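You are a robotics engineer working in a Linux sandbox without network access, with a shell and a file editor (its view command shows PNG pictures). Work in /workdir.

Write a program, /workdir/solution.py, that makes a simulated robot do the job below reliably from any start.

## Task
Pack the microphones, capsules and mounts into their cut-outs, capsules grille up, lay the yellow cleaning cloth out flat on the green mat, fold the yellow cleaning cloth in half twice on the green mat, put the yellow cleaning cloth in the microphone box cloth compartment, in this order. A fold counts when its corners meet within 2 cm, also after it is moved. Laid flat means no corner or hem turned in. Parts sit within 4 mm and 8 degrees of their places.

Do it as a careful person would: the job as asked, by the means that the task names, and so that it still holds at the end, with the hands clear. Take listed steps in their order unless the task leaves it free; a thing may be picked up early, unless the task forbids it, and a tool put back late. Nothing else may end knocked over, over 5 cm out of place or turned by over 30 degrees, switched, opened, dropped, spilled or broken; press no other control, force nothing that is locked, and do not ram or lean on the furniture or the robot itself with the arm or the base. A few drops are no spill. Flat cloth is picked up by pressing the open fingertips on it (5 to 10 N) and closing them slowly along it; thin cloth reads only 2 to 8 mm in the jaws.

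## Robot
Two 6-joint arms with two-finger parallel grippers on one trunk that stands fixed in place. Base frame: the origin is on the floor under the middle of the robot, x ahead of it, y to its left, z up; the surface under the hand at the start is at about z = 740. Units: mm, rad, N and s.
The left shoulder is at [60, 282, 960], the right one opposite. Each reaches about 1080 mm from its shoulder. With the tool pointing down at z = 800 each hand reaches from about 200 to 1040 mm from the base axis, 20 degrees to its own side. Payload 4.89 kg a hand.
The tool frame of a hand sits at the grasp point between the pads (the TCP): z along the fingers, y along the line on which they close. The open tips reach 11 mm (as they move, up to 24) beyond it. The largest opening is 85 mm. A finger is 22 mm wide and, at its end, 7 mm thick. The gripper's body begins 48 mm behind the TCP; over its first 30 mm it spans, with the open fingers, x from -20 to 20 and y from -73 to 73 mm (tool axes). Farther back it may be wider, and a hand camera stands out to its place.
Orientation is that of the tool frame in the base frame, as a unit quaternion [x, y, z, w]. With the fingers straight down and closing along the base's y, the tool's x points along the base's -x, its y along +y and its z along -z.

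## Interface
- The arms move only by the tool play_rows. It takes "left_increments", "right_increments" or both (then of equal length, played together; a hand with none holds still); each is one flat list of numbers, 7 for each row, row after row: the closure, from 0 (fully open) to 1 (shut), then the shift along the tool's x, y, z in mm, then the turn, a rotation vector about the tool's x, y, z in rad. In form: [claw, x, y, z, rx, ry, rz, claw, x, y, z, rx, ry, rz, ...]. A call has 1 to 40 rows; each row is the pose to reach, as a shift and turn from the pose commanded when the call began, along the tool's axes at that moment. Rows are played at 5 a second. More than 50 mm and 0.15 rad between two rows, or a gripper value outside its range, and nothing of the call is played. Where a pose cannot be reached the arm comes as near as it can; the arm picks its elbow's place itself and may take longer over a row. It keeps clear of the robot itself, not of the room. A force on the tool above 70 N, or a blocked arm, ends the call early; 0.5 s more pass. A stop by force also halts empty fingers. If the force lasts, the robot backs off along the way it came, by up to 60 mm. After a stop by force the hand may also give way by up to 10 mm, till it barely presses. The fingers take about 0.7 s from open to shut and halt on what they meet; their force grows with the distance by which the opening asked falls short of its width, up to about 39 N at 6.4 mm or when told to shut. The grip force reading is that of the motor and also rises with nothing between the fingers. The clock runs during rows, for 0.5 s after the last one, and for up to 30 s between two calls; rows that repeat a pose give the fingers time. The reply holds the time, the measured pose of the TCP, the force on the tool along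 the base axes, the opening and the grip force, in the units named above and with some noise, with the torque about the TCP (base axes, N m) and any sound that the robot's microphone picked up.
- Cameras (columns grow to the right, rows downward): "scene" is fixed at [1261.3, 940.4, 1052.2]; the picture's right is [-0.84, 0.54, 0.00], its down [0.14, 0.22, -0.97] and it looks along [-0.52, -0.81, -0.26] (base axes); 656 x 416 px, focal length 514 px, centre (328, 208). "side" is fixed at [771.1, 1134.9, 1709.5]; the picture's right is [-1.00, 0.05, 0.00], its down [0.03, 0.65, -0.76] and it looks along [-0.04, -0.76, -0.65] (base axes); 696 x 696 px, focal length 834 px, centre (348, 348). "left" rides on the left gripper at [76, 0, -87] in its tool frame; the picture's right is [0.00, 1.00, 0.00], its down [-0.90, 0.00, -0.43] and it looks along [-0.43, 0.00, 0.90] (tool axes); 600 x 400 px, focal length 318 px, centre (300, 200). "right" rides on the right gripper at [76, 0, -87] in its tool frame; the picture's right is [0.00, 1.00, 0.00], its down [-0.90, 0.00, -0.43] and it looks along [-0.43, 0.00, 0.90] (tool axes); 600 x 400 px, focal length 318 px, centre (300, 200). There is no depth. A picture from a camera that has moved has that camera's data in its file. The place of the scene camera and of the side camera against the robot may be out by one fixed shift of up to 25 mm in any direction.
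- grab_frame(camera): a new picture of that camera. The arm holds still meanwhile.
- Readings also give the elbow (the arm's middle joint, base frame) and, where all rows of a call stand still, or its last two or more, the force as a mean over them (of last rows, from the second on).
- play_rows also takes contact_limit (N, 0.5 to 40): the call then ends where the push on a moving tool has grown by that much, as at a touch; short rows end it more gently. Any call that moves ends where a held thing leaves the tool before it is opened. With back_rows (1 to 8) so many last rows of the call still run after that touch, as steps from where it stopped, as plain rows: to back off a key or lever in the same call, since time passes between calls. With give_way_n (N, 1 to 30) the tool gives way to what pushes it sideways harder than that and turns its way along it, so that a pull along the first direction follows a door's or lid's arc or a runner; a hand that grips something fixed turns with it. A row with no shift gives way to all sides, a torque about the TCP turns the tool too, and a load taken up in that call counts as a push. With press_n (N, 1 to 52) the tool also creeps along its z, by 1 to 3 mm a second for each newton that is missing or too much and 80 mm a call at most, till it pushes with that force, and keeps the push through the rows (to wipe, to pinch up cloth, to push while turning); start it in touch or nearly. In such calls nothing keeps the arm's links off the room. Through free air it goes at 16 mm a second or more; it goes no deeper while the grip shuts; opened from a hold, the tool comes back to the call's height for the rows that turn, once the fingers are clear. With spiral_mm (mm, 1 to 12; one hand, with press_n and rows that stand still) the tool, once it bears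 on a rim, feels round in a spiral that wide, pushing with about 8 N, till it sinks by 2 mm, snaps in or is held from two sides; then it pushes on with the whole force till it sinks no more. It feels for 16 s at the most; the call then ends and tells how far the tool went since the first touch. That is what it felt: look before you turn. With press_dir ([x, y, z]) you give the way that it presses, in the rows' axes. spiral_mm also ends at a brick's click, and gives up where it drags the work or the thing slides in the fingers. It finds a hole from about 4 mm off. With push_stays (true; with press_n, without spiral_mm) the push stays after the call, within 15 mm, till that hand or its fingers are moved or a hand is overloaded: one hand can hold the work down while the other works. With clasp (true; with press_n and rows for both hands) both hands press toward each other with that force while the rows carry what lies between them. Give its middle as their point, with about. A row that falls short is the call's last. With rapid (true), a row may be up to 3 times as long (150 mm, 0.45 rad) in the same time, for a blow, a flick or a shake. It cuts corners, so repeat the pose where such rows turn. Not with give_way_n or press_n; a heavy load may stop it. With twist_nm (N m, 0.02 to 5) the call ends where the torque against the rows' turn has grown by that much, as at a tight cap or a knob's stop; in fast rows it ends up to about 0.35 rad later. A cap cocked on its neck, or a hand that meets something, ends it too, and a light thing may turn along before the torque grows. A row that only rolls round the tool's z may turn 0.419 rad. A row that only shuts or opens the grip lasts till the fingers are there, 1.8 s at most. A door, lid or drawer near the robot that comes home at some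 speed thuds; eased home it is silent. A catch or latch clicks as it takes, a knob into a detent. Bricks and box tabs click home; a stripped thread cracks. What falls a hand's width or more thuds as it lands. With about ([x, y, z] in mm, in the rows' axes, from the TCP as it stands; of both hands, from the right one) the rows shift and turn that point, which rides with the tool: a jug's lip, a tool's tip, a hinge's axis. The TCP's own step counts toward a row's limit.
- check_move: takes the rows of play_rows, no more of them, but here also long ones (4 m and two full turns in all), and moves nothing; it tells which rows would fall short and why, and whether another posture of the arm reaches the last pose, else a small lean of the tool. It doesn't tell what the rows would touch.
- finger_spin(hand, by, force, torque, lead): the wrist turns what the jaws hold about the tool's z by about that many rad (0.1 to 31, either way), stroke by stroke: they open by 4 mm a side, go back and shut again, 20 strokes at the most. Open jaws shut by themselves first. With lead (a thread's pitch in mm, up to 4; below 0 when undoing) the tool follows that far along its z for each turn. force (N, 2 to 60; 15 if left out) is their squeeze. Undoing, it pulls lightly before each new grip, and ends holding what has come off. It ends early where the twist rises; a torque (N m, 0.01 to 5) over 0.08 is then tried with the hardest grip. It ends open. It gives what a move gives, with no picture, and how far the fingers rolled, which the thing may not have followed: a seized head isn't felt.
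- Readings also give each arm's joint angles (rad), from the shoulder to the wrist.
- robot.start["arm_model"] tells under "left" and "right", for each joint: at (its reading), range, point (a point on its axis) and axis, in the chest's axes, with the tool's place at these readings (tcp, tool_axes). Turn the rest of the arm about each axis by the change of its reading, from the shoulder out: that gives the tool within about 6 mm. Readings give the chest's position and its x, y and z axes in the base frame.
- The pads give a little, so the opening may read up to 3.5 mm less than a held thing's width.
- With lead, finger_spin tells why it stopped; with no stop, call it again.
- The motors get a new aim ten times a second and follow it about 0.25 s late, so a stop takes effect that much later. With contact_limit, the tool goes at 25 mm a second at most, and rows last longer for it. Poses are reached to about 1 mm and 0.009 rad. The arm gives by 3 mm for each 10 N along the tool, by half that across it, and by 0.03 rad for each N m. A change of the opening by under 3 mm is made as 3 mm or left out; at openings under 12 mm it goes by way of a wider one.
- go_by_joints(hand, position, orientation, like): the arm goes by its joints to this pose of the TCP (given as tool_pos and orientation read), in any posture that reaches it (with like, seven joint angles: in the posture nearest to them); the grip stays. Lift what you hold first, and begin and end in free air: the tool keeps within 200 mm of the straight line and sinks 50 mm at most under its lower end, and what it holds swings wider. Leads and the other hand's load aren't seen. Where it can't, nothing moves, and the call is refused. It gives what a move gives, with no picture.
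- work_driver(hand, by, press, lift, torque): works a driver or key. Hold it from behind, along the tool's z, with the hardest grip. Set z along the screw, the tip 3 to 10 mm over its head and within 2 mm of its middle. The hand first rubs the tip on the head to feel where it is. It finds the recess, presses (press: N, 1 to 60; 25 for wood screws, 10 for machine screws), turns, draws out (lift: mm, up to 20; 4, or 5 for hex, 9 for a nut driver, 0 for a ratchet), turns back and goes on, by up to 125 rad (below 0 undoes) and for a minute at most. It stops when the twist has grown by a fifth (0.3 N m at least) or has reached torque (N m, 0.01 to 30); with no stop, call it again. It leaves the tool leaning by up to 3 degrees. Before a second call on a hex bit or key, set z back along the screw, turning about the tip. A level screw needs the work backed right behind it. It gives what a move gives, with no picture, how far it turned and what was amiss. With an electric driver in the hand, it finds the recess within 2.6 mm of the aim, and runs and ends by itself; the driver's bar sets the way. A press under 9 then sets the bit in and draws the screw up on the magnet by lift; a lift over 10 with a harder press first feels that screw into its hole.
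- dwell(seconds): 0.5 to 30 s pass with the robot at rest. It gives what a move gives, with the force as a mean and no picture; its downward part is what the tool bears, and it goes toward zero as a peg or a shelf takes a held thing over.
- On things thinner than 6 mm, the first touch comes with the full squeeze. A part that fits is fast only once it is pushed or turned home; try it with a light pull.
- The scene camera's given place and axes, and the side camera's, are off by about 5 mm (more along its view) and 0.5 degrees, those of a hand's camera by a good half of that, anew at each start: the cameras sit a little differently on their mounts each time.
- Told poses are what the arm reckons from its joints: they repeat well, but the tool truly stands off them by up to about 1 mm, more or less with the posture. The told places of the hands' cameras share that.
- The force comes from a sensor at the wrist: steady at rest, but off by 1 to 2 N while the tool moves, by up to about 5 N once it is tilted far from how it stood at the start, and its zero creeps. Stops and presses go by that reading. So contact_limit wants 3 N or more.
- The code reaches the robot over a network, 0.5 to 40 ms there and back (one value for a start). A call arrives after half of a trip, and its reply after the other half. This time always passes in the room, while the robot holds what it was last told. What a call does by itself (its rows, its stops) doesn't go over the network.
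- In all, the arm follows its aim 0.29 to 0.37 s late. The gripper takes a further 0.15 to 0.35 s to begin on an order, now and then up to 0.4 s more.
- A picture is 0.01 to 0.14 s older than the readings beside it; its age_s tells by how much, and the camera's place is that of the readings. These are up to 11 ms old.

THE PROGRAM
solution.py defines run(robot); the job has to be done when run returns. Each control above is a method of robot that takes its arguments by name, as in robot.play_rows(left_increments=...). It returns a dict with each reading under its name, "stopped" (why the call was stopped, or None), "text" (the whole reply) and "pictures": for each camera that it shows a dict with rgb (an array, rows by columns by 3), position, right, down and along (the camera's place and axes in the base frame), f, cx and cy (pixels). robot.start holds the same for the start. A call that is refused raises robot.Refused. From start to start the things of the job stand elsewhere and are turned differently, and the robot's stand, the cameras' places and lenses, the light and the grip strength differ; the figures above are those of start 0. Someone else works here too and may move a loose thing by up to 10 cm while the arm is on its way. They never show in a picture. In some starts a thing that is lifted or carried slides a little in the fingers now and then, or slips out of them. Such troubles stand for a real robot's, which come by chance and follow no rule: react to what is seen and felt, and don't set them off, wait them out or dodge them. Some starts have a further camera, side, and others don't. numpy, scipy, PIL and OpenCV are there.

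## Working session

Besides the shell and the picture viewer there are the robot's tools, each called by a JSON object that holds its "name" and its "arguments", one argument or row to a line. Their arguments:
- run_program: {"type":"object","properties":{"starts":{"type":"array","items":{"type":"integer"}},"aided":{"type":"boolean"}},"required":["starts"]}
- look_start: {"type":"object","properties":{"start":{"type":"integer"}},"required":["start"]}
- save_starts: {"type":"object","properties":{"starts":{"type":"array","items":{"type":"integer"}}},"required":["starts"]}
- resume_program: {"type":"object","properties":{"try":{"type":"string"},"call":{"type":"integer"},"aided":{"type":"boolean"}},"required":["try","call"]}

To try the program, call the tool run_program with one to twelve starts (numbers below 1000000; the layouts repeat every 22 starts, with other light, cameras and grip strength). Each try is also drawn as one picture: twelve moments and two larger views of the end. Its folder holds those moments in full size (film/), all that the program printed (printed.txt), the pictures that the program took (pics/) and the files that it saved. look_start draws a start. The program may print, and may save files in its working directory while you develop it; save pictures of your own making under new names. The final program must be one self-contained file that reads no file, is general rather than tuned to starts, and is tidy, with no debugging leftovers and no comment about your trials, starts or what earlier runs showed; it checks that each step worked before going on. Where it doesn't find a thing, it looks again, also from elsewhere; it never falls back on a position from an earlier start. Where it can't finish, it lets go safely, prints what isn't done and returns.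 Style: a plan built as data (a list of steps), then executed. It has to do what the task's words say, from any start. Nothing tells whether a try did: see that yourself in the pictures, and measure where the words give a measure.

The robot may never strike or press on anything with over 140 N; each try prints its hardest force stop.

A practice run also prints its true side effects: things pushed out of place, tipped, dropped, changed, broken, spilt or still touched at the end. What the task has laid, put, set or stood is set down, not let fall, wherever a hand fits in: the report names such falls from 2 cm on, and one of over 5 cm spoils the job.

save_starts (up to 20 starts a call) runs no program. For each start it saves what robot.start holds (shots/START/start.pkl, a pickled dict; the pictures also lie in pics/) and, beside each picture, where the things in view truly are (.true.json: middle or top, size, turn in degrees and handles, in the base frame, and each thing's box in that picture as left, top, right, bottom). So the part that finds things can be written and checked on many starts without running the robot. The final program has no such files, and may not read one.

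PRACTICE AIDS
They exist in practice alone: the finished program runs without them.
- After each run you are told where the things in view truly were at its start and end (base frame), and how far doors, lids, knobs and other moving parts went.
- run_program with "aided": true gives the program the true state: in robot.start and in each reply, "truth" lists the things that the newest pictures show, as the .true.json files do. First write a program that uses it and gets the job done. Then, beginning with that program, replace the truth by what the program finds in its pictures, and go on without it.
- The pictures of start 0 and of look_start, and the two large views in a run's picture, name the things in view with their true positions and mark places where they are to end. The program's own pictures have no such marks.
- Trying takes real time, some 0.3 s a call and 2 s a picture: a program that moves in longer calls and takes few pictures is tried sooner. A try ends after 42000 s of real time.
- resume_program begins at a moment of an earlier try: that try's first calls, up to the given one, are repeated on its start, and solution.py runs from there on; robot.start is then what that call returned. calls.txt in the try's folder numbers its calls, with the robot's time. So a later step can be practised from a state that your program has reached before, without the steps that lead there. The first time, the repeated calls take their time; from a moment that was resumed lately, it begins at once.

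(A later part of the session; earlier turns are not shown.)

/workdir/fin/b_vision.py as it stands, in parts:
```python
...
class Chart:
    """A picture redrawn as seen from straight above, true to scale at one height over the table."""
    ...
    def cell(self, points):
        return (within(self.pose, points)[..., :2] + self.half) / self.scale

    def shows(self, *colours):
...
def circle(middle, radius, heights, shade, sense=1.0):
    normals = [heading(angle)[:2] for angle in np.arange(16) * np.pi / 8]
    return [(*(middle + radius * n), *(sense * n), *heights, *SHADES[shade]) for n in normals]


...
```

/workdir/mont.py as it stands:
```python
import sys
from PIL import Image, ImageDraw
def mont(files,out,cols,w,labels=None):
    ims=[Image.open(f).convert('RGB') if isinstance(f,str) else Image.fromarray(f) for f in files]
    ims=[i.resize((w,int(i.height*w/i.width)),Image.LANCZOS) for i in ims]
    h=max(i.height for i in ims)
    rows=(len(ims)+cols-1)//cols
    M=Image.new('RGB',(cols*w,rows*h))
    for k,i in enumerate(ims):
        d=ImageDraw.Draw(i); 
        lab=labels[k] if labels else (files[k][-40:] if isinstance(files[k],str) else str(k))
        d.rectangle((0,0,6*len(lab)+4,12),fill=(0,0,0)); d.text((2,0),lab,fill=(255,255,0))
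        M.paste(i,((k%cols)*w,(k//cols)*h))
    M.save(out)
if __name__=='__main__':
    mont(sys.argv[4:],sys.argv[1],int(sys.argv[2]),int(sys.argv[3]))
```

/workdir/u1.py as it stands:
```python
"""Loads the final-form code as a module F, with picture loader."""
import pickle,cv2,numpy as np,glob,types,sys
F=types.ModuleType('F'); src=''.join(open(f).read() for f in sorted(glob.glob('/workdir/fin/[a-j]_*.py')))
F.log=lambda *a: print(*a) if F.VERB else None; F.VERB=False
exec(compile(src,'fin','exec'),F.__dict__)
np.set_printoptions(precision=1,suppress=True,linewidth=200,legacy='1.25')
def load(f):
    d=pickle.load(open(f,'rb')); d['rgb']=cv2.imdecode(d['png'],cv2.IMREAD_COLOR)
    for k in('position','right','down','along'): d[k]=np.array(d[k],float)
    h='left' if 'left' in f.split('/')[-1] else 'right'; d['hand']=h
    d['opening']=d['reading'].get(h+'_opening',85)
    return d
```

```bash
cd /workdir; for s in 2200 2207 2219; do echo == $s; awk '/^STEP fold it in half again/{p=1} p' runs/039_start$s/log.txt | grep -vE ' pic |^track|^POSES' | grep -E -A2 -B3 '^EDGE|^STOWED|^PEEK' | grep -v '^--' | cut -c1-230; grep "'stowed'" runs/039_start$s/log.txt | cut -c1-300; done
```

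```text
== 2200
  #337 t=836.5 n=1 l [633.5, 403.0, 762.8] F[0.7, -0.1, 2.5] o2.4 g15.8 r [540.4, 312.8, 757.5] F[-0.3, -0.7, 0.0] o2.0 g9.7
  #338 t=837.7 n=1 r [540.3, 312.8, 757.5] F[-0.4, -0.6, -0.2] o8.4 g0.1
  #339 t=838.9 n=1 r [540.4, 312.8, 758.1] F[0.1, -0.7, 0.7] o2.0 g22.2
EDGE [(2.4, 16.2), (2.0, 22.2)]
PEEK gripped 60 [[-233.0, -46.0, 22.0], [-230.0, -46.0, 19.0], [58.0, -38.0, 1.0], [51.0, -36.0, 2.0]] sp 292.0 [[-220.0, -53.0, 7.0], [-221.0, -178.0, 7.0]] [2.4, 2.0]
  #341 t=843.6 n=20 l [838.8, 208.2, 771.9] F[1.3, -0.4, 0.0] o2.0 g15.0 r [751.1, 112.4, 767.6] F[-0.7, 1.2, 1.9] o2.0 g21.5
PEEK laid 61 [[46.0, -38.0, 28.0], [45.0, -38.0, 26.0], [59.0, -38.0, 3.0], [55.0, -35.0, 6.0]] sp 28.0 [[35.0, -46.0, 11.0], [44.0, -171.0, 13.0]] [2.0, 2.0]
  #343 t=846.5 n=11 l [854.5, 192.1, 837.3] F[1.2, -0.3, 0.1] o16.0 g0.0 r [767.7, 96.3, 833.1] F[-0.9, 0.7, 1.7] o16.0 g0.0
  #344 t=847.7 n=2 l [898.6, 246.0, 868.0] F[1.2, -0.8, 0.2] o16.4 g0.0 r [722.0, 43.5, 863.0] F[-0.4, 0.3, 1.9] o16.0 g0.0
  #360 t=892.9 n=1 l [643.2, 412.7, 762.2] F[-1.7, 0.9, 1.3] o6.4 g11.8
  #361 t=893.9 n=1 l [643.2, 412.7, 762.1] F[-1.5, 0.9, 0.3] o10.4 g0.1
  #362 t=899.6 n=1 l [643.2, 412.6, 762.4] F[-2.1, 0.5, 1.4] o6.4 g11.8
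EDGE [(6.4, 11.8), (2.8, 21.6)]
PEEK gripped 65 [[-102.0, -41.0, 6.0], [-107.0, -41.0, 6.0], [-95.0, -46.0, 2.0], [-101.0, -43.0, 2.0]] sp 14.0 [[-220.0, -53.0, 7.0], [-219.0, -176.0, 7.0]] [6.4, 2.8]
  #364 t=907.9 n=38 l [573.6, 148.6, 781.8] F[-2.2, 0.2, 0.0] o6.0 g10.9 r [470.6, 63.0, 779.8] F[0.5, -0.4, 0.0] o2.8 g21.9
PEEK laid 66 [[29.0, -285.0, 14.0], [22.0, -282.0, 13.0], [37.0, -292.0, 10.0], [29.0, -289.0, 10.0]] sp 19.0 [[-88.0, -289.0, 22.0], [-98.0, -412.0, 22.0]] [6.0, 2.8]
  #366 t=911.0 n=12 l [564.5, 159.6, 850.9] F[-2.6, 0.0, -0.7] o36.0 g0.0 r [461.9, 73.7, 848.7] F[0.3, -0.3, -0.9] o36.0 g0.0
  #367 t=912.0 n=2 l [618.8, 205.3, 881.2] F[-2.2, 0.1, 0.2] o36.0 g0.0 r [408.7, 27.9, 878.7] F[-0.2, -0.2, -0.5] o36.0 g0.1
  #368 t=915.6 n=15 l [522.8, -2.6, 986.0] F[0.4, -0.5, -1.0] o85.2 g0.1 r [402.6, -378.3, 1061.3] F[0.3, 0.2, 0.3] o85.2 g0.0
STOWED [152.1 143.3] -16.8 0.96
STAGE {'name': 'stowed', 'pic': 67, 't': 915.6, 'true': [[31.0, -286.0, 14.0], [24.0, -283.0, 13.0], [38.0, -294.0, 10.0], [31.0, -289.0, 10.0]], 'open': 0.26, 'top': 30.0, 'spread': 18.0, 'spread3': 18.0}
STEP slide the box back
STAGE {'name': 'stowed', 'pic': 67, 't': 915.6, 'true': [[31.0, -286.0, 14.0], [24.0, -283.0, 13.0], [38.0, -294.0, 10.0], [31.0, -289.0, 10.0]], 'open': 0.26, 'top': 30.0, 'spread': 18.0, 'spread3': 18.0}
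== 2207
  #262 t=571.2 n=5 l [652.5, 390.5, 746.2] F[2.5, 0.3, 0.2] o60.5 g0.1 r [561.0, 299.3, 742.4] F[-1.2, 0.3, 0.9] o59.6 g0.1
  #263 t=573.5 n=8 l [636.2, 405.2, 762.2] F[2.4, 0.3, 0.1] o7.1 g0.0 r [544.6, 311.8, 757.7] F[-0.6, 0.4, 0.8] o8.1 g0.0
  #264 t=574.7 n=1 l [636.0, 405.1, 762.7] F[2.9, -0.3, 2.7] o2.1 g18.2 r [544.7, 312.3, 760.3] F[-0.1, -0.5, 4.4] o2.1 g13.9
EDGE [(2.1, 18.2), (2.1, 13.9)]
PEEK gripped 51 [[-232.0, -50.0, 18.0], [54.0, -47.0, 2.0], [60.0, -46.0, 4.0], [-229.0, -43.0, 16.0]] sp 292.0 [[-220.0, -53.0, 7.0], [-221.0, -177.0, 7.0]] [2.1, 2.1]
  #266 t=579.5 n=20 l [841.2, 196.9, 773.1] F[-0.6, 0.7, 4.9] o2.3 g18.3 r [744.5, 107.3, 768.8] F[-1.4, 1.3, 0.0] o2.1 g14.2
PEEK laid 52 [[51.0, -53.0, 27.0], [55.0, -48.0, 0.0], [61.0, -47.0, 2.0], [48.0, -46.0, 22.0]] sp 28.0 [[43.0, -55.0, 12.0], [38.0, -180.0, 13.0]] [2.3, 2.1]
  #268 t=582.4 n=11 l [857.0, 181.4, 836.2] F[-0.5, -0.1, 1.6] o16.3 g0.0 r [760.8, 91.1, 833.7] F[-1.6, 1.1, 0.0] o16.1 g0.1
  #269 t=583.5 n=2 l [905.6, 229.6, 866.9] F[0.2, 0.1, 1.7] o16.3 g0.1 r [709.5, 43.3, 863.9] F[-1.7, 1.3, -0.6] o16.1 g0.1
  #281 t=614.5 n=5 l [657.8, 396.3, 747.1] F[1.1, 0.1, -1.1] o61.2 g0.1 r [565.3, 302.8, 744.2] F[0.4, 0.1, 0.8] o60.5 g0.1
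  #282 t=617.4 n=8 l [644.8, 412.6, 762.5] F[1.2, -0.7, -0.5] o6.0 g1.1 r [549.9, 317.0, 760.0] F[0.4, 0.1, 1.8] o8.1 g0.0
  #283 t=618.7 n=1 l [644.8, 412.6, 763.0] F[1.8, -1.0, 1.0] o3.9 g23.1 r [549.9, 316.9, 760.3] F[1.0, -0.1, 2.4] o2.8 g16.4
EDGE [(3.9, 23.1), (2.8, 16.4)]
PEEK gripped 56 [[-106.0, -45.0, 5.0], [-108.0, -45.0, 1.0], [-101.0, -44.0, 1.0], [-106.0, -43.0, 3.0]] sp 6.0 [[-220.0, -53.0, 7.0], [-219.0, -177.0, 7.0]] [3.9, 2.8]
  #285 t=627.5 n=40 l [476.8, 58.3, 794.8] F[0.0, -1.1, -0.6] o3.9 g22.6 r [376.7, -30.6, 791.4] F[0.3, -0.1, 0.4] o2.8 g15.4
  #286 t=628.5 n=2 l [466.4, 69.4, 783.0] F[0.4, -0.3, -0.2] o3.9 g22.7 r [366.4, -20.1, 780.2] F[0.4, 0.0, 0.6] o2.8 g15.8
PEEK laid 57 [[-0.0, -420.0, 13.0], [-5.0, -417.0, 9.0], [4.0, -417.0, 9.0], [0.0, -417.0, 12.0]] sp 9.0 [[-110.0, -423.0, 22.0], [-118.0, -546.0, 22.0]] [3.9, 2.8]
  #288 t=631.7 n=12 l [457.2, 80.1, 851.6] F[0.1, -0.4, -1.2] o36.1 g0.1 r [357.9, -9.4, 849.3] F[0.3, 0.2, 0.6] o35.6 g0.0
  #289 t=632.8 n=2 l [509.7, 126.6, 881.9] F[0.7, -1.0, -0.9] o36.1 g0.0 r [305.6, -56.4, 879.0] F[0.4, 0.5, 1.0] o35.6 g0.0
  #290 t=636.5 n=15 l [522.3, 9.0, 986.1] F[-0.3, 0.4, 0.6] o85.1 g0.1 r [402.0, -378.5, 1060.9] F[0.1, 0.5, 0.0] o85.1 g0.1
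STOWED [150.2 147.5] -20.6 0.96
STAGE {'name': 'stowed', 'pic': 58, 't': 636.5, 'true': [[0.0, -421.0, 14.0], [-4.0, -417.0, 9.0], [5.0, -418.0, 9.0], [2.0, -418.0, 12.0]], 'open': 0.26, 'top': 21.0, 'spread': 9.0, 'spread3': 9.0}
STEP slide the box back
STAGE {'name': 'stowed', 'pic': 58, 't': 636.5, 'true': [[0.0, -421.0, 14.0], [-4.0, -417.0, 9.0], [5.0, -418.0, 9.0], [2.0, -418.0, 12.0]], 'open': 0.26, 'top': 21.0, 'spread': 9.0, 'spread3': 9.0}
== 2219
  #304 t=782.3 n=5 l [654.6, 465.4, 747.4] F[1.7, 1.1, -1.7] o60.5 g0.0 r [560.5, 372.7, 742.5] F[2.1, 0.5, 1.4] o61.3 g0.1
  #305 t=784.6 n=8 l [639.2, 479.9, 763.4] F[2.4, 1.1, -0.1] o7.3 g0.1 r [544.4, 385.5, 757.7] F[2.5, 0.4, 1.3] o8.9 g0.0
  #306 t=790.4 n=1 l [639.2, 479.8, 763.4] F[2.1, 1.0, -0.5] o1.9 g25.2 r [544.3, 385.4, 758.6] F[2.7, -0.2, 4.1] o2.4 g17.0
EDGE [(1.9, 25.2), (2.4, 17.0)]
PEEK gripped 58 [[62.0, -45.0, 1.0], [51.0, -46.0, 17.0], [-231.0, -48.0, 19.0], [-230.0, -48.0, 17.0]] sp 294.0 [[-219.0, -51.0, 7.0], [-221.0, -177.0, 7.0]] [1.9, 2.4]
  #308 t=795.1 n=20 l [842.3, 275.4, 770.2] F[-1.6, 0.2, 1.3] o1.9 g24.5 r [747.9, 184.0, 767.8] F[1.7, 0.2, 1.4] o2.4 g15.7
PEEK laid 59 [[62.0, -45.0, 1.0], [56.0, -44.0, 8.0], [47.0, -51.0, 22.0], [46.0, -50.0, 22.0]] sp 27.0 [[40.0, -52.0, 10.0], [39.0, -176.0, 13.0]] [1.9, 2.4]
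  #310 t=798.0 n=11 l [858.7, 258.7, 835.1] F[-2.2, 0.4, -0.4] o15.9 g0.0 r [764.5, 167.6, 831.8] F[2.1, 0.9, -2.2] o16.5 g0.0
  #311 t=799.2 n=2 l [905.9, 308.1, 866.1] F[-1.2, 0.5, 0.5] o15.9 g0.0 r [715.1, 118.8, 861.5] F[1.2, 0.9, -2.8] o16.5 g0.0
  #323 t=833.3 n=5 l [655.0, 463.9, 746.3] F[2.2, 1.2, -1.5] o59.9 g0.0 r [561.4, 373.3, 742.6] F[1.9, 0.5, 1.3] o59.1 g0.2
  #324 t=836.3 n=8 l [639.2, 477.7, 762.3] F[1.8, 0.7, -0.4] o11.9 g18.2 r [544.4, 386.2, 759.1] F[2.9, 0.9, 3.4] o11.1 g16.6
  #325 t=837.4 n=1 l [639.0, 477.5, 762.5] F[1.3, 0.5, -0.1] o10.8 g33.4 r [545.0, 386.0, 760.8] F[3.7, 0.8, 7.5] o2.7 g32.9
EDGE [(10.8, 33.4), (2.7, 32.9)]
PEEK gripped 63 [[-94.0, -48.0, 1.0], [-101.0, -47.0, 11.0], [-100.0, -51.0, 10.0], [-108.0, -48.0, 11.0]] sp 17.0 [[-219.0, -53.0, 7.0], [-221.0, -176.0, 7.0]] [10.8, 2.7]
  #327 t=845.7 n=38 l [518.7, 83.8, 782.5] F[-0.1, 0.3, 0.8] o2.7 g28.9 r [614.2, -4.5, 778.8] F[2.4, 1.6, 1.5] o2.7 g33.4
PEEK laid 64 [[-63.0, -286.0, 9.0], [-60.0, -289.0, 21.0], [-52.0, -288.0, 17.0], [-62.0, -306.0, 18.0]] sp 22.0 [[-47.0, -409.0, 22.0], [76.0, -405.0, 22.0]] [2.7, 2.7]
  #329 t=848.8 n=12 l [509.0, 74.1, 851.4] F[-0.9, 0.3, 0.4] o35.9 g0.1 r [604.0, -14.0, 846.2] F[1.7, 0.7, -2.4] o36.7 g0.1
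  #330 t=850.0 n=2 l [458.5, 122.3, 881.5] F[-0.8, 0.0, 0.3] o35.9 g0.0 r [654.8, -62.0, 876.1] F[1.4, 1.3, -1.8] o36.7 g0.0
  #331 t=855.1 n=22 l [667.8, 57.0, 986.0] F[0.2, 0.3, -0.9] o85.3 g0.0 r [399.8, -377.0, 1061.7] F[0.5, -0.4, -0.3] o82.9 g0.0
STOWED [148.9 149.7] -19.3 0.98
STAGE {'name': 'stowed', 'pic': 65, 't': 855.1, 'true': [[-64.0, -285.0, 9.0], [-60.0, -288.0, 21.0], [-52.0, -288.0, 17.0], [-62.0, -304.0, 18.0]], 'open': 0.26, 'top': 26.0, 'spread': 20.0, 'spread3': 21.0}
STEP slide the box back
STAGE {'name': 'stowed', 'pic': 65, 't': 855.1, 'true': [[-64.0, -285.0, 9.0], [-60.0, -288.0, 21.0], [-52.0, -288.0, 17.0], [-62.0, -304.0, 18.0]], 'open': 0.26, 'top': 26.0, 'spread': 20.0, 'spread3': 21.0}
```

```bash
cd /workdir; for s in 2200 2207 2219; do echo == $s; awk '/^STEP fold it in half again/{p=1} p' runs/039_start$s/log.txt | grep -E "'fold2'|^MEAS|^PEEK gr" | cut -c1-330; done; awk '/^STEP put it/{p=1} p' runs/039_start2200/log.txt | sed -n '12,26p' | cut -c1-200; ls runs/039_start2200/ | grep -v pkl; ls runs/039_start2200/pics | tail -8
```

```text
== 2200
PEEK gripped 60 [[-233.0, -46.0, 22.0], [-230.0, -46.0, 19.0], [58.0, -38.0, 1.0], [51.0, -36.0, 2.0]] sp 292.0 [[-220.0, -53.0, 7.0], [-221.0, -178.0, 7.0]] [2.4, 2.0]
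STAGE {'name': 'fold2', 'pic': 62, 't': 851.5, 'true': [[60.0, -35.0, 7.0], [55.0, -36.0, 6.0], [59.0, -38.0, 2.0], [56.0, -35.0, 2.0]], 'open': 0.27, 'top': 12.0, 'spread': 5.0, 'spread3': 7.0, 'area': 0.262, 'quad': [[-88.0, -184.0], [61.0, -184.0], [61.0, -34.0], [-88.0, -35.0]], 'gaps': [2.5, 1.6, 3.0, 2.6]}
MEASURED [0.7 2.1 0.8 1. ] [2.5, 1.6, 3.0, 2.6]
STAGE {'name': 'fold2', 'pic': 63, 't': 868.0, 'true': [[-96.0, -41.0, 6.0], [-102.0, -40.0, 6.0], [-97.0, -43.0, 2.0], [-101.0, -40.0, 2.0]], 'open': 0.24, 'top': 9.0, 'spread': 6.0, 'spread3': 7.0, 'area': 0.236, 'quad': [[-229.0, -188.0], [-96.0, -191.0], [-96.0, -39.0], [-233.0, -41.0]], 'gaps': [3.6, 1.9, 3.0, 1.3]}
PEEK gripped 65 [[-102.0, -41.0, 6.0], [-107.0, -41.0, 6.0], [-95.0, -46.0, 2.0], [-101.0, -43.0, 2.0]] sp 14.0 [[-220.0, -53.0, 7.0], [-219.0, -176.0, 7.0]] [6.4, 2.8]
== 2207
PEEK gripped 51 [[-232.0, -50.0, 18.0], [54.0, -47.0, 2.0], [60.0, -46.0, 4.0], [-229.0, -43.0, 16.0]] sp 292.0 [[-220.0, -53.0, 7.0], [-221.0, -177.0, 7.0]] [2.1, 2.1]
STAGE {'name': 'fold2', 'pic': 53, 't': 587.4, 'true': [[62.0, -49.0, 4.0], [53.0, -46.0, 1.0], [59.0, -46.0, 1.0], [60.0, -44.0, 2.0]], 'open': 0.26, 'top': 19.0, 'spread': 9.0, 'spread3': 9.0, 'area': 0.26, 'quad': [[-87.0, -191.0], [64.0, -192.0], [65.0, -43.0], [-81.0, -40.0]], 'gaps': [1.5, 3.6, 4.9, 1.1]}
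MEASURED [ 2.  -0.3 -2.6  2.2] [1.5, 3.6, 4.9, 1.1]
STAGE {'name': 'fold2', 'pic': 54, 't': 604.3, 'true': [[-101.0, -47.0, 3.0], [-109.0, -45.0, 1.0], [-101.0, -45.0, 1.0], [-103.0, -43.0, 2.0]], 'open': 0.25, 'top': 8.0, 'spread': 7.0, 'spread3': 7.0, 'area': 0.249, 'quad': [[-241.0, -189.0], [-97.0, -189.0], [-98.0, -42.0], [-243.0, -42.0]], 'gaps': [3.1, 3.2, 3.8, 2.2]}
PEEK gripped 56 [[-106.0, -45.0, 5.0], [-108.0, -45.0, 1.0], [-101.0, -44.0, 1.0], [-106.0, -43.0, 3.0]] sp 6.0 [[-220.0, -53.0, 7.0], [-219.0, -177.0, 7.0]] [3.9, 2.8]
== 2219
PEEK gripped 58 [[62.0, -45.0, 1.0], [51.0, -46.0, 17.0], [-231.0, -48.0, 19.0], [-230.0, -48.0, 17.0]] sp 294.0 [[-219.0, -51.0, 7.0], [-221.0, -177.0, 7.0]] [1.9, 2.4]
STAGE {'name': 'fold2', 'pic': 60, 't': 803.5, 'true': [[63.0, -46.0, 1.0], [56.0, -44.0, 8.0], [59.0, -47.0, 8.0], [53.0, -46.0, 10.0]], 'open': 0.26, 'top': 13.0, 'spread': 10.0, 'spread3': 13.0, 'area': 0.26, 'quad': [[-92.0, -187.0], [57.0, -191.0], [60.0, -41.0], [-88.0, -38.0]], 'gaps': [2.3, 1.8, 3.8, 2.2]}
MEASURED [ 1.3  1.2 -0.5  0.4] [2.3, 1.8, 3.8, 2.2]
STAGE {'name': 'fold2', 'pic': 61, 't': 821.1, 'true': [[-95.0, -44.0, 1.0], [-101.0, -43.0, 7.0], [-99.0, -45.0, 7.0], [-104.0, -44.0, 10.0]], 'open': 0.24, 'top': 12.0, 'spread': 10.0, 'spread3': 13.0, 'area': 0.24, 'quad': [[-233.0, -188.0], [-97.0, -190.0], [-97.0, -39.0], [-237.0, -41.0]], 'gaps': [3.8, 2.4, 3.8, 2.8]}
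PEEK gripped 63 [[-94.0, -48.0, 1.0], [-101.0, -47.0, 11.0], [-100.0, -51.0, 10.0], [-108.0, -48.0, 11.0]] sp 17.0 [[-219.0, -53.0, 7.0], [-221.0, -176.0, 7.0]] [10.8, 2.7]
  #353 t=871.1 n=11 l [522.0, -0.4, 985.9] F[-0.3, -0.4, -0.5] o85.2 g0.0
  #354 pic p064 left [[746, 318, 746], [742, 323, 746], [744, 317, 742], [743, 322, 742]] 0.24 749.0
track [-0.  -1.5] 0.01 0.96
POSES [0.27, 0.21]
STOW -5 180 -0.5
  #355 t=876.4 n=21 l [629.2, 425.1, 745.7] F[-2.5, 0.0, 0.3] o60.4 g0.0 r [533.0, 332.4, 744.5] F[-1.0, -0.6, -1.0] o60.0 g0.1
  #356 t=878.0 n=5 l [657.2, 396.7, 745.9] F[-2.0, 0.3, 0.1] o60.4 g0.1 r [562.0, 304.2, 744.5] F[-0.8, -0.6, -1.2] o60.0 g0.1
  #357 t=880.2 n=8 l [643.3, 412.9, 761.9] F[-2.2, 0.4, 1.2] o7.2 g5.0 r [546.2, 318.2, 760.0] F[-0.9, 0.1, -1.2] o5.6 g0.4
  #358 t=885.9 n=1 l [643.3, 412.7, 761.9] F[-2.4, 0.7, 1.2] o7.2 g4.6 r [545.9, 319.1, 760.1] F[-0.7, -0.1, -0.9] o3.2 g21.8
  #359 t=887.3 n=1 l [643.3, 412.7, 761.9] F[-2.0, 0.9, 0.4] o11.2 g0.1
  #360 t=892.9 n=1 l [643.2, 412.7, 762.2] F[-1.7, 0.9, 1.3] o6.4 g11.8
  #361 t=893.9 n=1 l [643.2, 412.7, 762.1] F[-1.5, 0.9, 0.3] o10.4 g0.1
  #362 t=899.6 n=1 l [643.2, 412.6, 762.4] F[-2.1, 0.5, 1.4] o6.4 g11.8
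EDGE [(6.4, 11.8), (2.8, 21.6)]
  #363 pic p065 left [[742, 322, 746], [738, 326, 746], [743, 313, 742], [741, 320, 742]] 0.24 761.0
calls.txt
film
film.png
log.txt
pics
printed.txt
solution.py
422_left.json
422_left.png
424_left.json
424_left.png
426_left.json
426_left.png
435_left.json
435_left.png
```

```bash
cd /workdir; cat > u19.py <<'EOF'
from u1 import *
from mont import mont
ims=[];labs=[]
for a in sys.argv[2:]:
  s,ks=a.split(':')
  for k in map(int,ks.split(',')):
    p=load(glob.glob(f'runs/{sys.argv[1]}_start{s}/p{k:03d}_*.pkl')[0])
    c=np.array([t for t in p['truth'] if t['name'].startswith('yellow')][0]['own_corners'],float)
    t=[t for t in p['truth'] if t['name'].startswith('yellow')][0]
    ch=F.Chart(p,np.r_[t['centre'][:2],-np.pi/4],130,c[:,2].mean()-740,.5); im=ch.rgb; y=ch.shows('yellow'); m=np.median(im[y],0); im=np.clip((im-m)*3+m*.8,0,255).astype(np.uint8).copy()
    for q in ch.cell(c): cv2.circle(im,tuple(int(v) for v in q),2,(255,0,0),-1)
    ims.append(im); labs.append(f'{s}:{k}')
mont(ims,'v/a.jpg',3,520,labs)
EOF
python3 u19.py 039 2200:62,67 2207:53,58 2219:60,65
```

```text
(no output)
```

View /workdir/v/a.jpg

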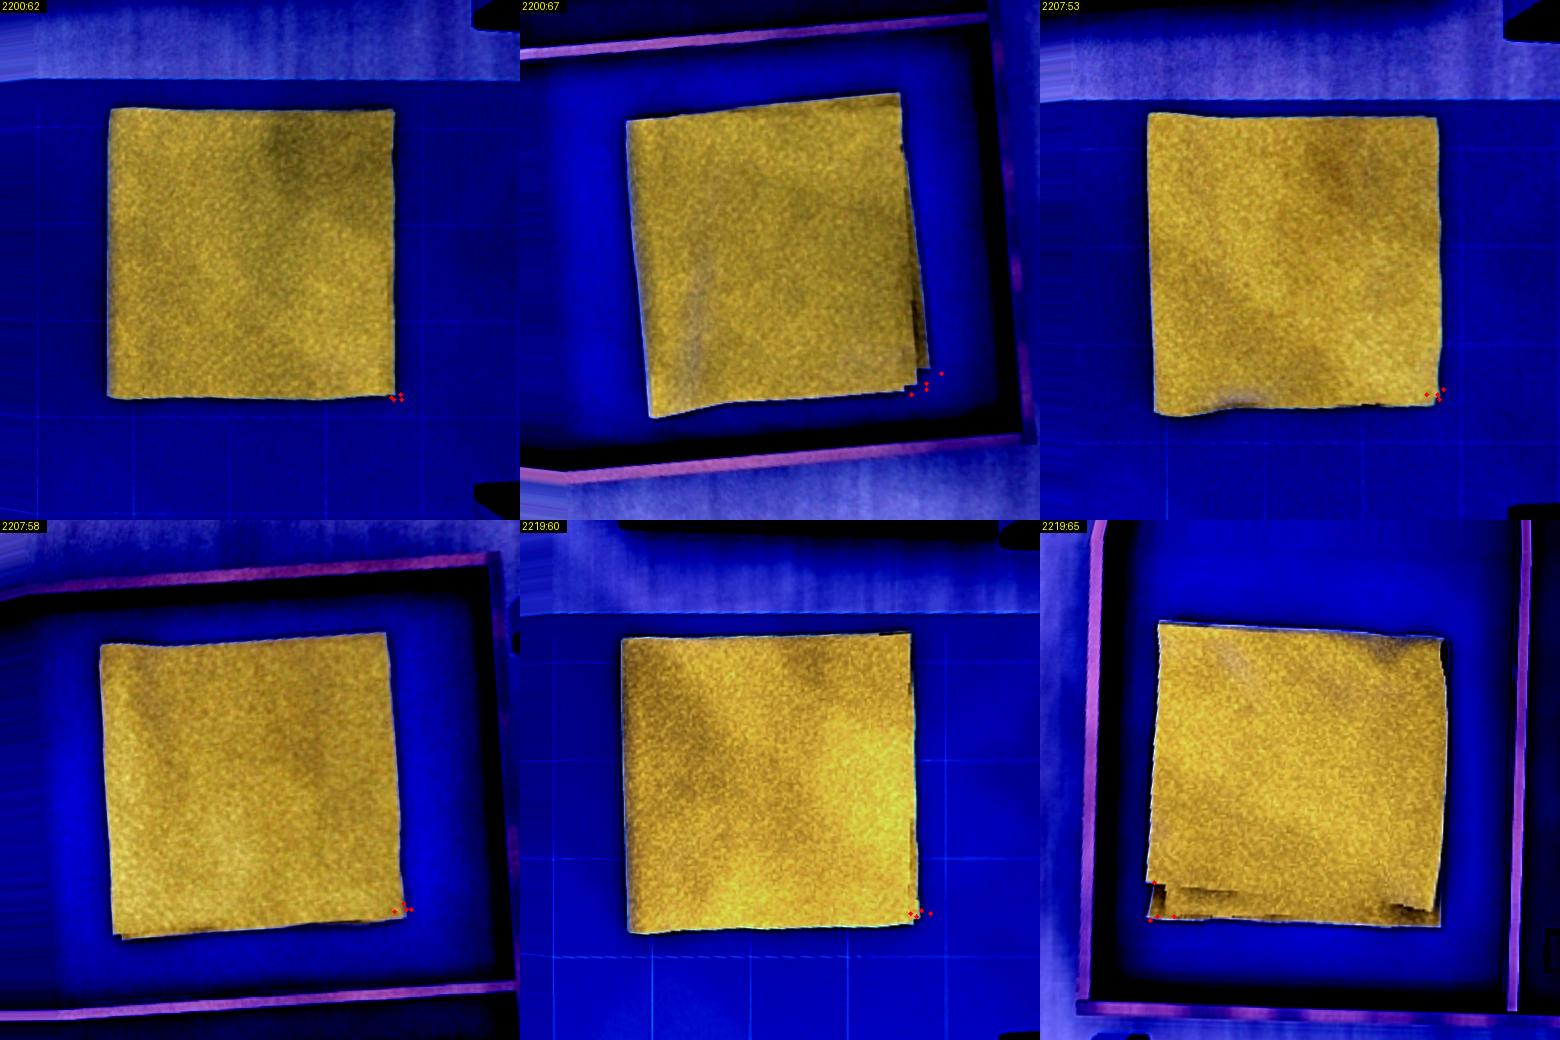

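```bash
cd /workdir; for s in 2201 2202 2214 2218 2220 2212 2200 2207 2219; do echo == $s; grep -n -B4 -A3 '^MEET' runs/039_start$s/log.txt | grep -v STAGE | cut -c1-170 | head -30; done
```

```text
== 2201
317-  #215 t=456.9 n=1 l [783.4, 205.7, 766.9] F[-0.8, -0.5, 0.0] o1.9 g10.0 r [649.8, 343.2, 767.9] F[0.7, 0.0, -0.4] o0.0 g1.9
318-  #216 t=458.2 n=3 l [782.1, 207.2, 775.8] F[-0.6, -0.2, -1.5] o1.9 g10.1 r [650.1, 342.8, 774.6] F[0.5, 0.6, -1.4] o0.0 g1.4
319-PINCH 0 1 {'left': (1.9, 10.1, 0), 'right': (0.0, 1.4, 24)}
320-  #217 t=459.8 n=1 r [650.1, 342.8, 774.6] F[0.7, 0.5, -1.3] o36.1 g0.1
321:MEET -10 8
322-  #218 t=461.3 n=1 l [782.1, 207.1, 775.8] F[-0.8, -0.3, -1.1] o30.0 g0.0 r [650.1, 342.8, 774.6] F[1.0, 0.4, -1.7] o36.1 g0.2
323-  #219 t=462.4 n=2 l [782.2, 206.5, 853.6] F[-0.9, -0.9, -1.3] o30.0 g0.0 r [650.0, 342.8, 851.4] F[0.5, 0.1, -1.3] o36.1 g0.1
324:MEET -20 8
325-  #220 t=467.3 n=21 l [785.6, 378.6, 1187.7] F[-0.7, -0.5, -0.8] o85.1 g0.1 r [399.3, -376.9, 1064.5] F[1.2, 0.4, 0.0] o85.1 g0.0
326-  #221 pic p048 left [[780, 209, 741], [1005, 339, 751], [824, 560, 746], [634, 341, 741]] 0.9 761.0
--
370-LOST the left hand fell short [1.9, 0.8]
371-  #253 t=569.2 n=1 r [555.0, 420.2, 1100.0] F[1.5, 0.4, -2.1] o30.0 g0.0
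372-  #254 t=570.1 n=1 r [555.1, 420.3, 1100.0] F[1.1, 0.6, -2.2] o30.0 g0.0
373-  #255 t=571.0 n=19 r [546.0, 411.4, 1099.8] F[1.0, 0.4, -2.0] o30.0 g0.0
374:MEET -84 131
375-  #256 t=572.5 n=1 l [729.1, 585.1, 1097.8] F[-0.4, -1.5, -0.4] o30.0 g0.1
376-  #257 t=573.4 n=2 l [728.8, 584.9, 1121.1] F[-0.9, -1.0, -0.1] o30.0 g0.2
377-  #258 t=579.4 n=22 l [749.1, 276.8, 1185.6] F[0.0, 0.2, -0.5] o85.1 g0.1 r [400.6, -377.6, 1065.5] F[0.9, 1.0, -0.5] o85.1 g0.0
== 2202
500-  #337 t=891.4 n=12 l [755.8, 387.5, 1093.1] F[0.0, 0.2, 1.0] o0.0 g23.5 r [647.8, 310.8, 1091.7] F[-0.3, -2.2, -0.9] o1.6 g22.5 stopped in row 12 (left hand): the he
501-LOST stopped in row 12 (left hand): the held thing left the tool; the commanded pose is now the measured one [0.0, 1.6]
502-  #338 t=892.6 n=1 l [755.9, 387.3, 1093.1] F[0.5, 0.5, 0.2] o29.9 g0.1
503-  #339 t=893.5 n=1 l [755.9, 387.3, 1093.1] F[0.0, 0.1, 0.2] o29.9 g0.1
504:MEET -8 39
505-  #340 t=899.1 n=25 r [667.0, 321.4, 771.9] F[-0.1, -2.3, -0.7] o1.6 g22.6
506-  #341 t=900.6 n=1 r [667.0, 321.4, 772.0] F[0.0, -2.2, -0.6] o29.6 g0.0
507-  #342 t=901.6 n=2 r [667.5, 321.7, 842.5] F[-0.1, -1.7, -0.6] o29.6 g0.1
== 2214
399-PINCH 0 1 {'left': (1.2, 36.8, 0), 'right': (2.4, 36.3, 17)}
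400-  #270 t=655.1 n=12 l [753.2, 309.9, 1097.7] F[-13.1, -11.4, 0.4] o1.7 g38.0 r [652.9, 249.2, 1097.4] F[13.9, 11.6, 1.8] o2.4 g36.2
401-  #271 t=656.2 n=32 l [752.5, 309.3, 1098.1] F[-4.3, -3.4, 0.2] o1.2 g36.7 stopped in row 3 (left hand): the force on the tool changed by as much as was asked; the co
402-WIDTH 103 [1.2, 2.4]
403:MEET -11 16
404-LOST the arms would meet [1.2, 2.4]
405-  #272 t=658.2 n=1 r [654.0, 250.2, 1098.1] F[0.0, -0.7, 2.0] o29.5 g0.0
406-  #273 t=659.1 n=1 r [654.0, 250.2, 1098.0] F[0.6, -1.1, 1.7] o29.5 g0.1
--
466-  #319 t=814.6 n=1 l [781.7, 97.2, 766.0] F[0.3, 0.0, 7.8] o1.7 g30.8 r [637.0, 263.5, 768.0] F[-0.7, -0.5, 8.7] o0.0 g22.3
467-  #320 t=815.8 n=3 l [781.2, 97.5, 775.3] F[-0.2, 0.2, 1.6] o1.7 g30.9 r [637.1, 263.0, 778.5] F[0.5, -0.5, 1.7] o0.0 g22.0 stopped in row 3 (right hand): the held th
468-PINCH 0 1 {'left': (1.7, 30.9, 0), 'right': (0.0, 22.0, 24)}
469-  #321 t=817.2 n=1 r [637.1, 263.0, 778.5] F[0.6, -0.2, 1.7] o36.0 g0.1
470:MEET -8 21
471-  #322 t=818.5 n=1 l [781.3, 97.5, 775.5] F[-0.4, -0.2, 1.4] o30.5 g0.1 r [637.1, 263.0, 778.5] F[0.7, -0.5, 1.7] o36.0 g0.0
472-  #323 t=819.6 n=2 l [781.6, 97.6, 854.0] F[0.6, 0.1, 0.7] o30.5 g0.0 r [636.7, 263.1, 851.4] F[0.0, -0.3, 1.2] o36.0 g0.0
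473:MEET -33 13
474-  #324 t=824.0 n=19 l [772.7, 251.7, 1185.4] F[-0.2, 0.0, 0.9] o85.2 g0.0 r [399.5, -377.5, 1064.2] F[0.0, 0.0, -0.1] o85.2 g0.0
475-  #325 pic p063 left [[960, 227, 741], [822, 111, 742], [652, 302, 748], [721, 380, 741]] 0.67 767.0
== 2218
442-LOST the left hand fell short [1.9, 1.5]
443-  #305 t=749.0 n=1 r [572.7, 406.1, 1103.6] F[-1.2, -0.5, -2.0] o29.6 g0.1
444-  #306 t=749.9 n=1 r [572.7, 406.1, 1103.6] F[-1.6, -0.9, -1.9] o29.6 g0.0
445-  #307 t=750.8 n=19 r [571.8, 404.9, 1103.7] F[-1.7, -0.5, -1.8] o29.6 g0.1
446:MEET -73 109
447-  #308 t=752.3 n=1 l [723.8, 569.6, 1105.9] F[0.2, -0.2, 0.0] o30.0 g0.0
448-  #309 t=753.2 n=2 l [723.6, 569.8, 1117.5] F[-0.1, 0.4, -1.0] o30.0 g0.2
449-  #310 t=755.9 n=22 l [724.3, 554.3, 1120.4] F[0.2, 1.0, 0.2] o33.3 g0.1 r [571.8, 405.0, 1103.7] F[-1.8, -0.6, -1.8] o85.1 g0.1
== 2220
== 2212
== 2200
== 2207
== 2219
```

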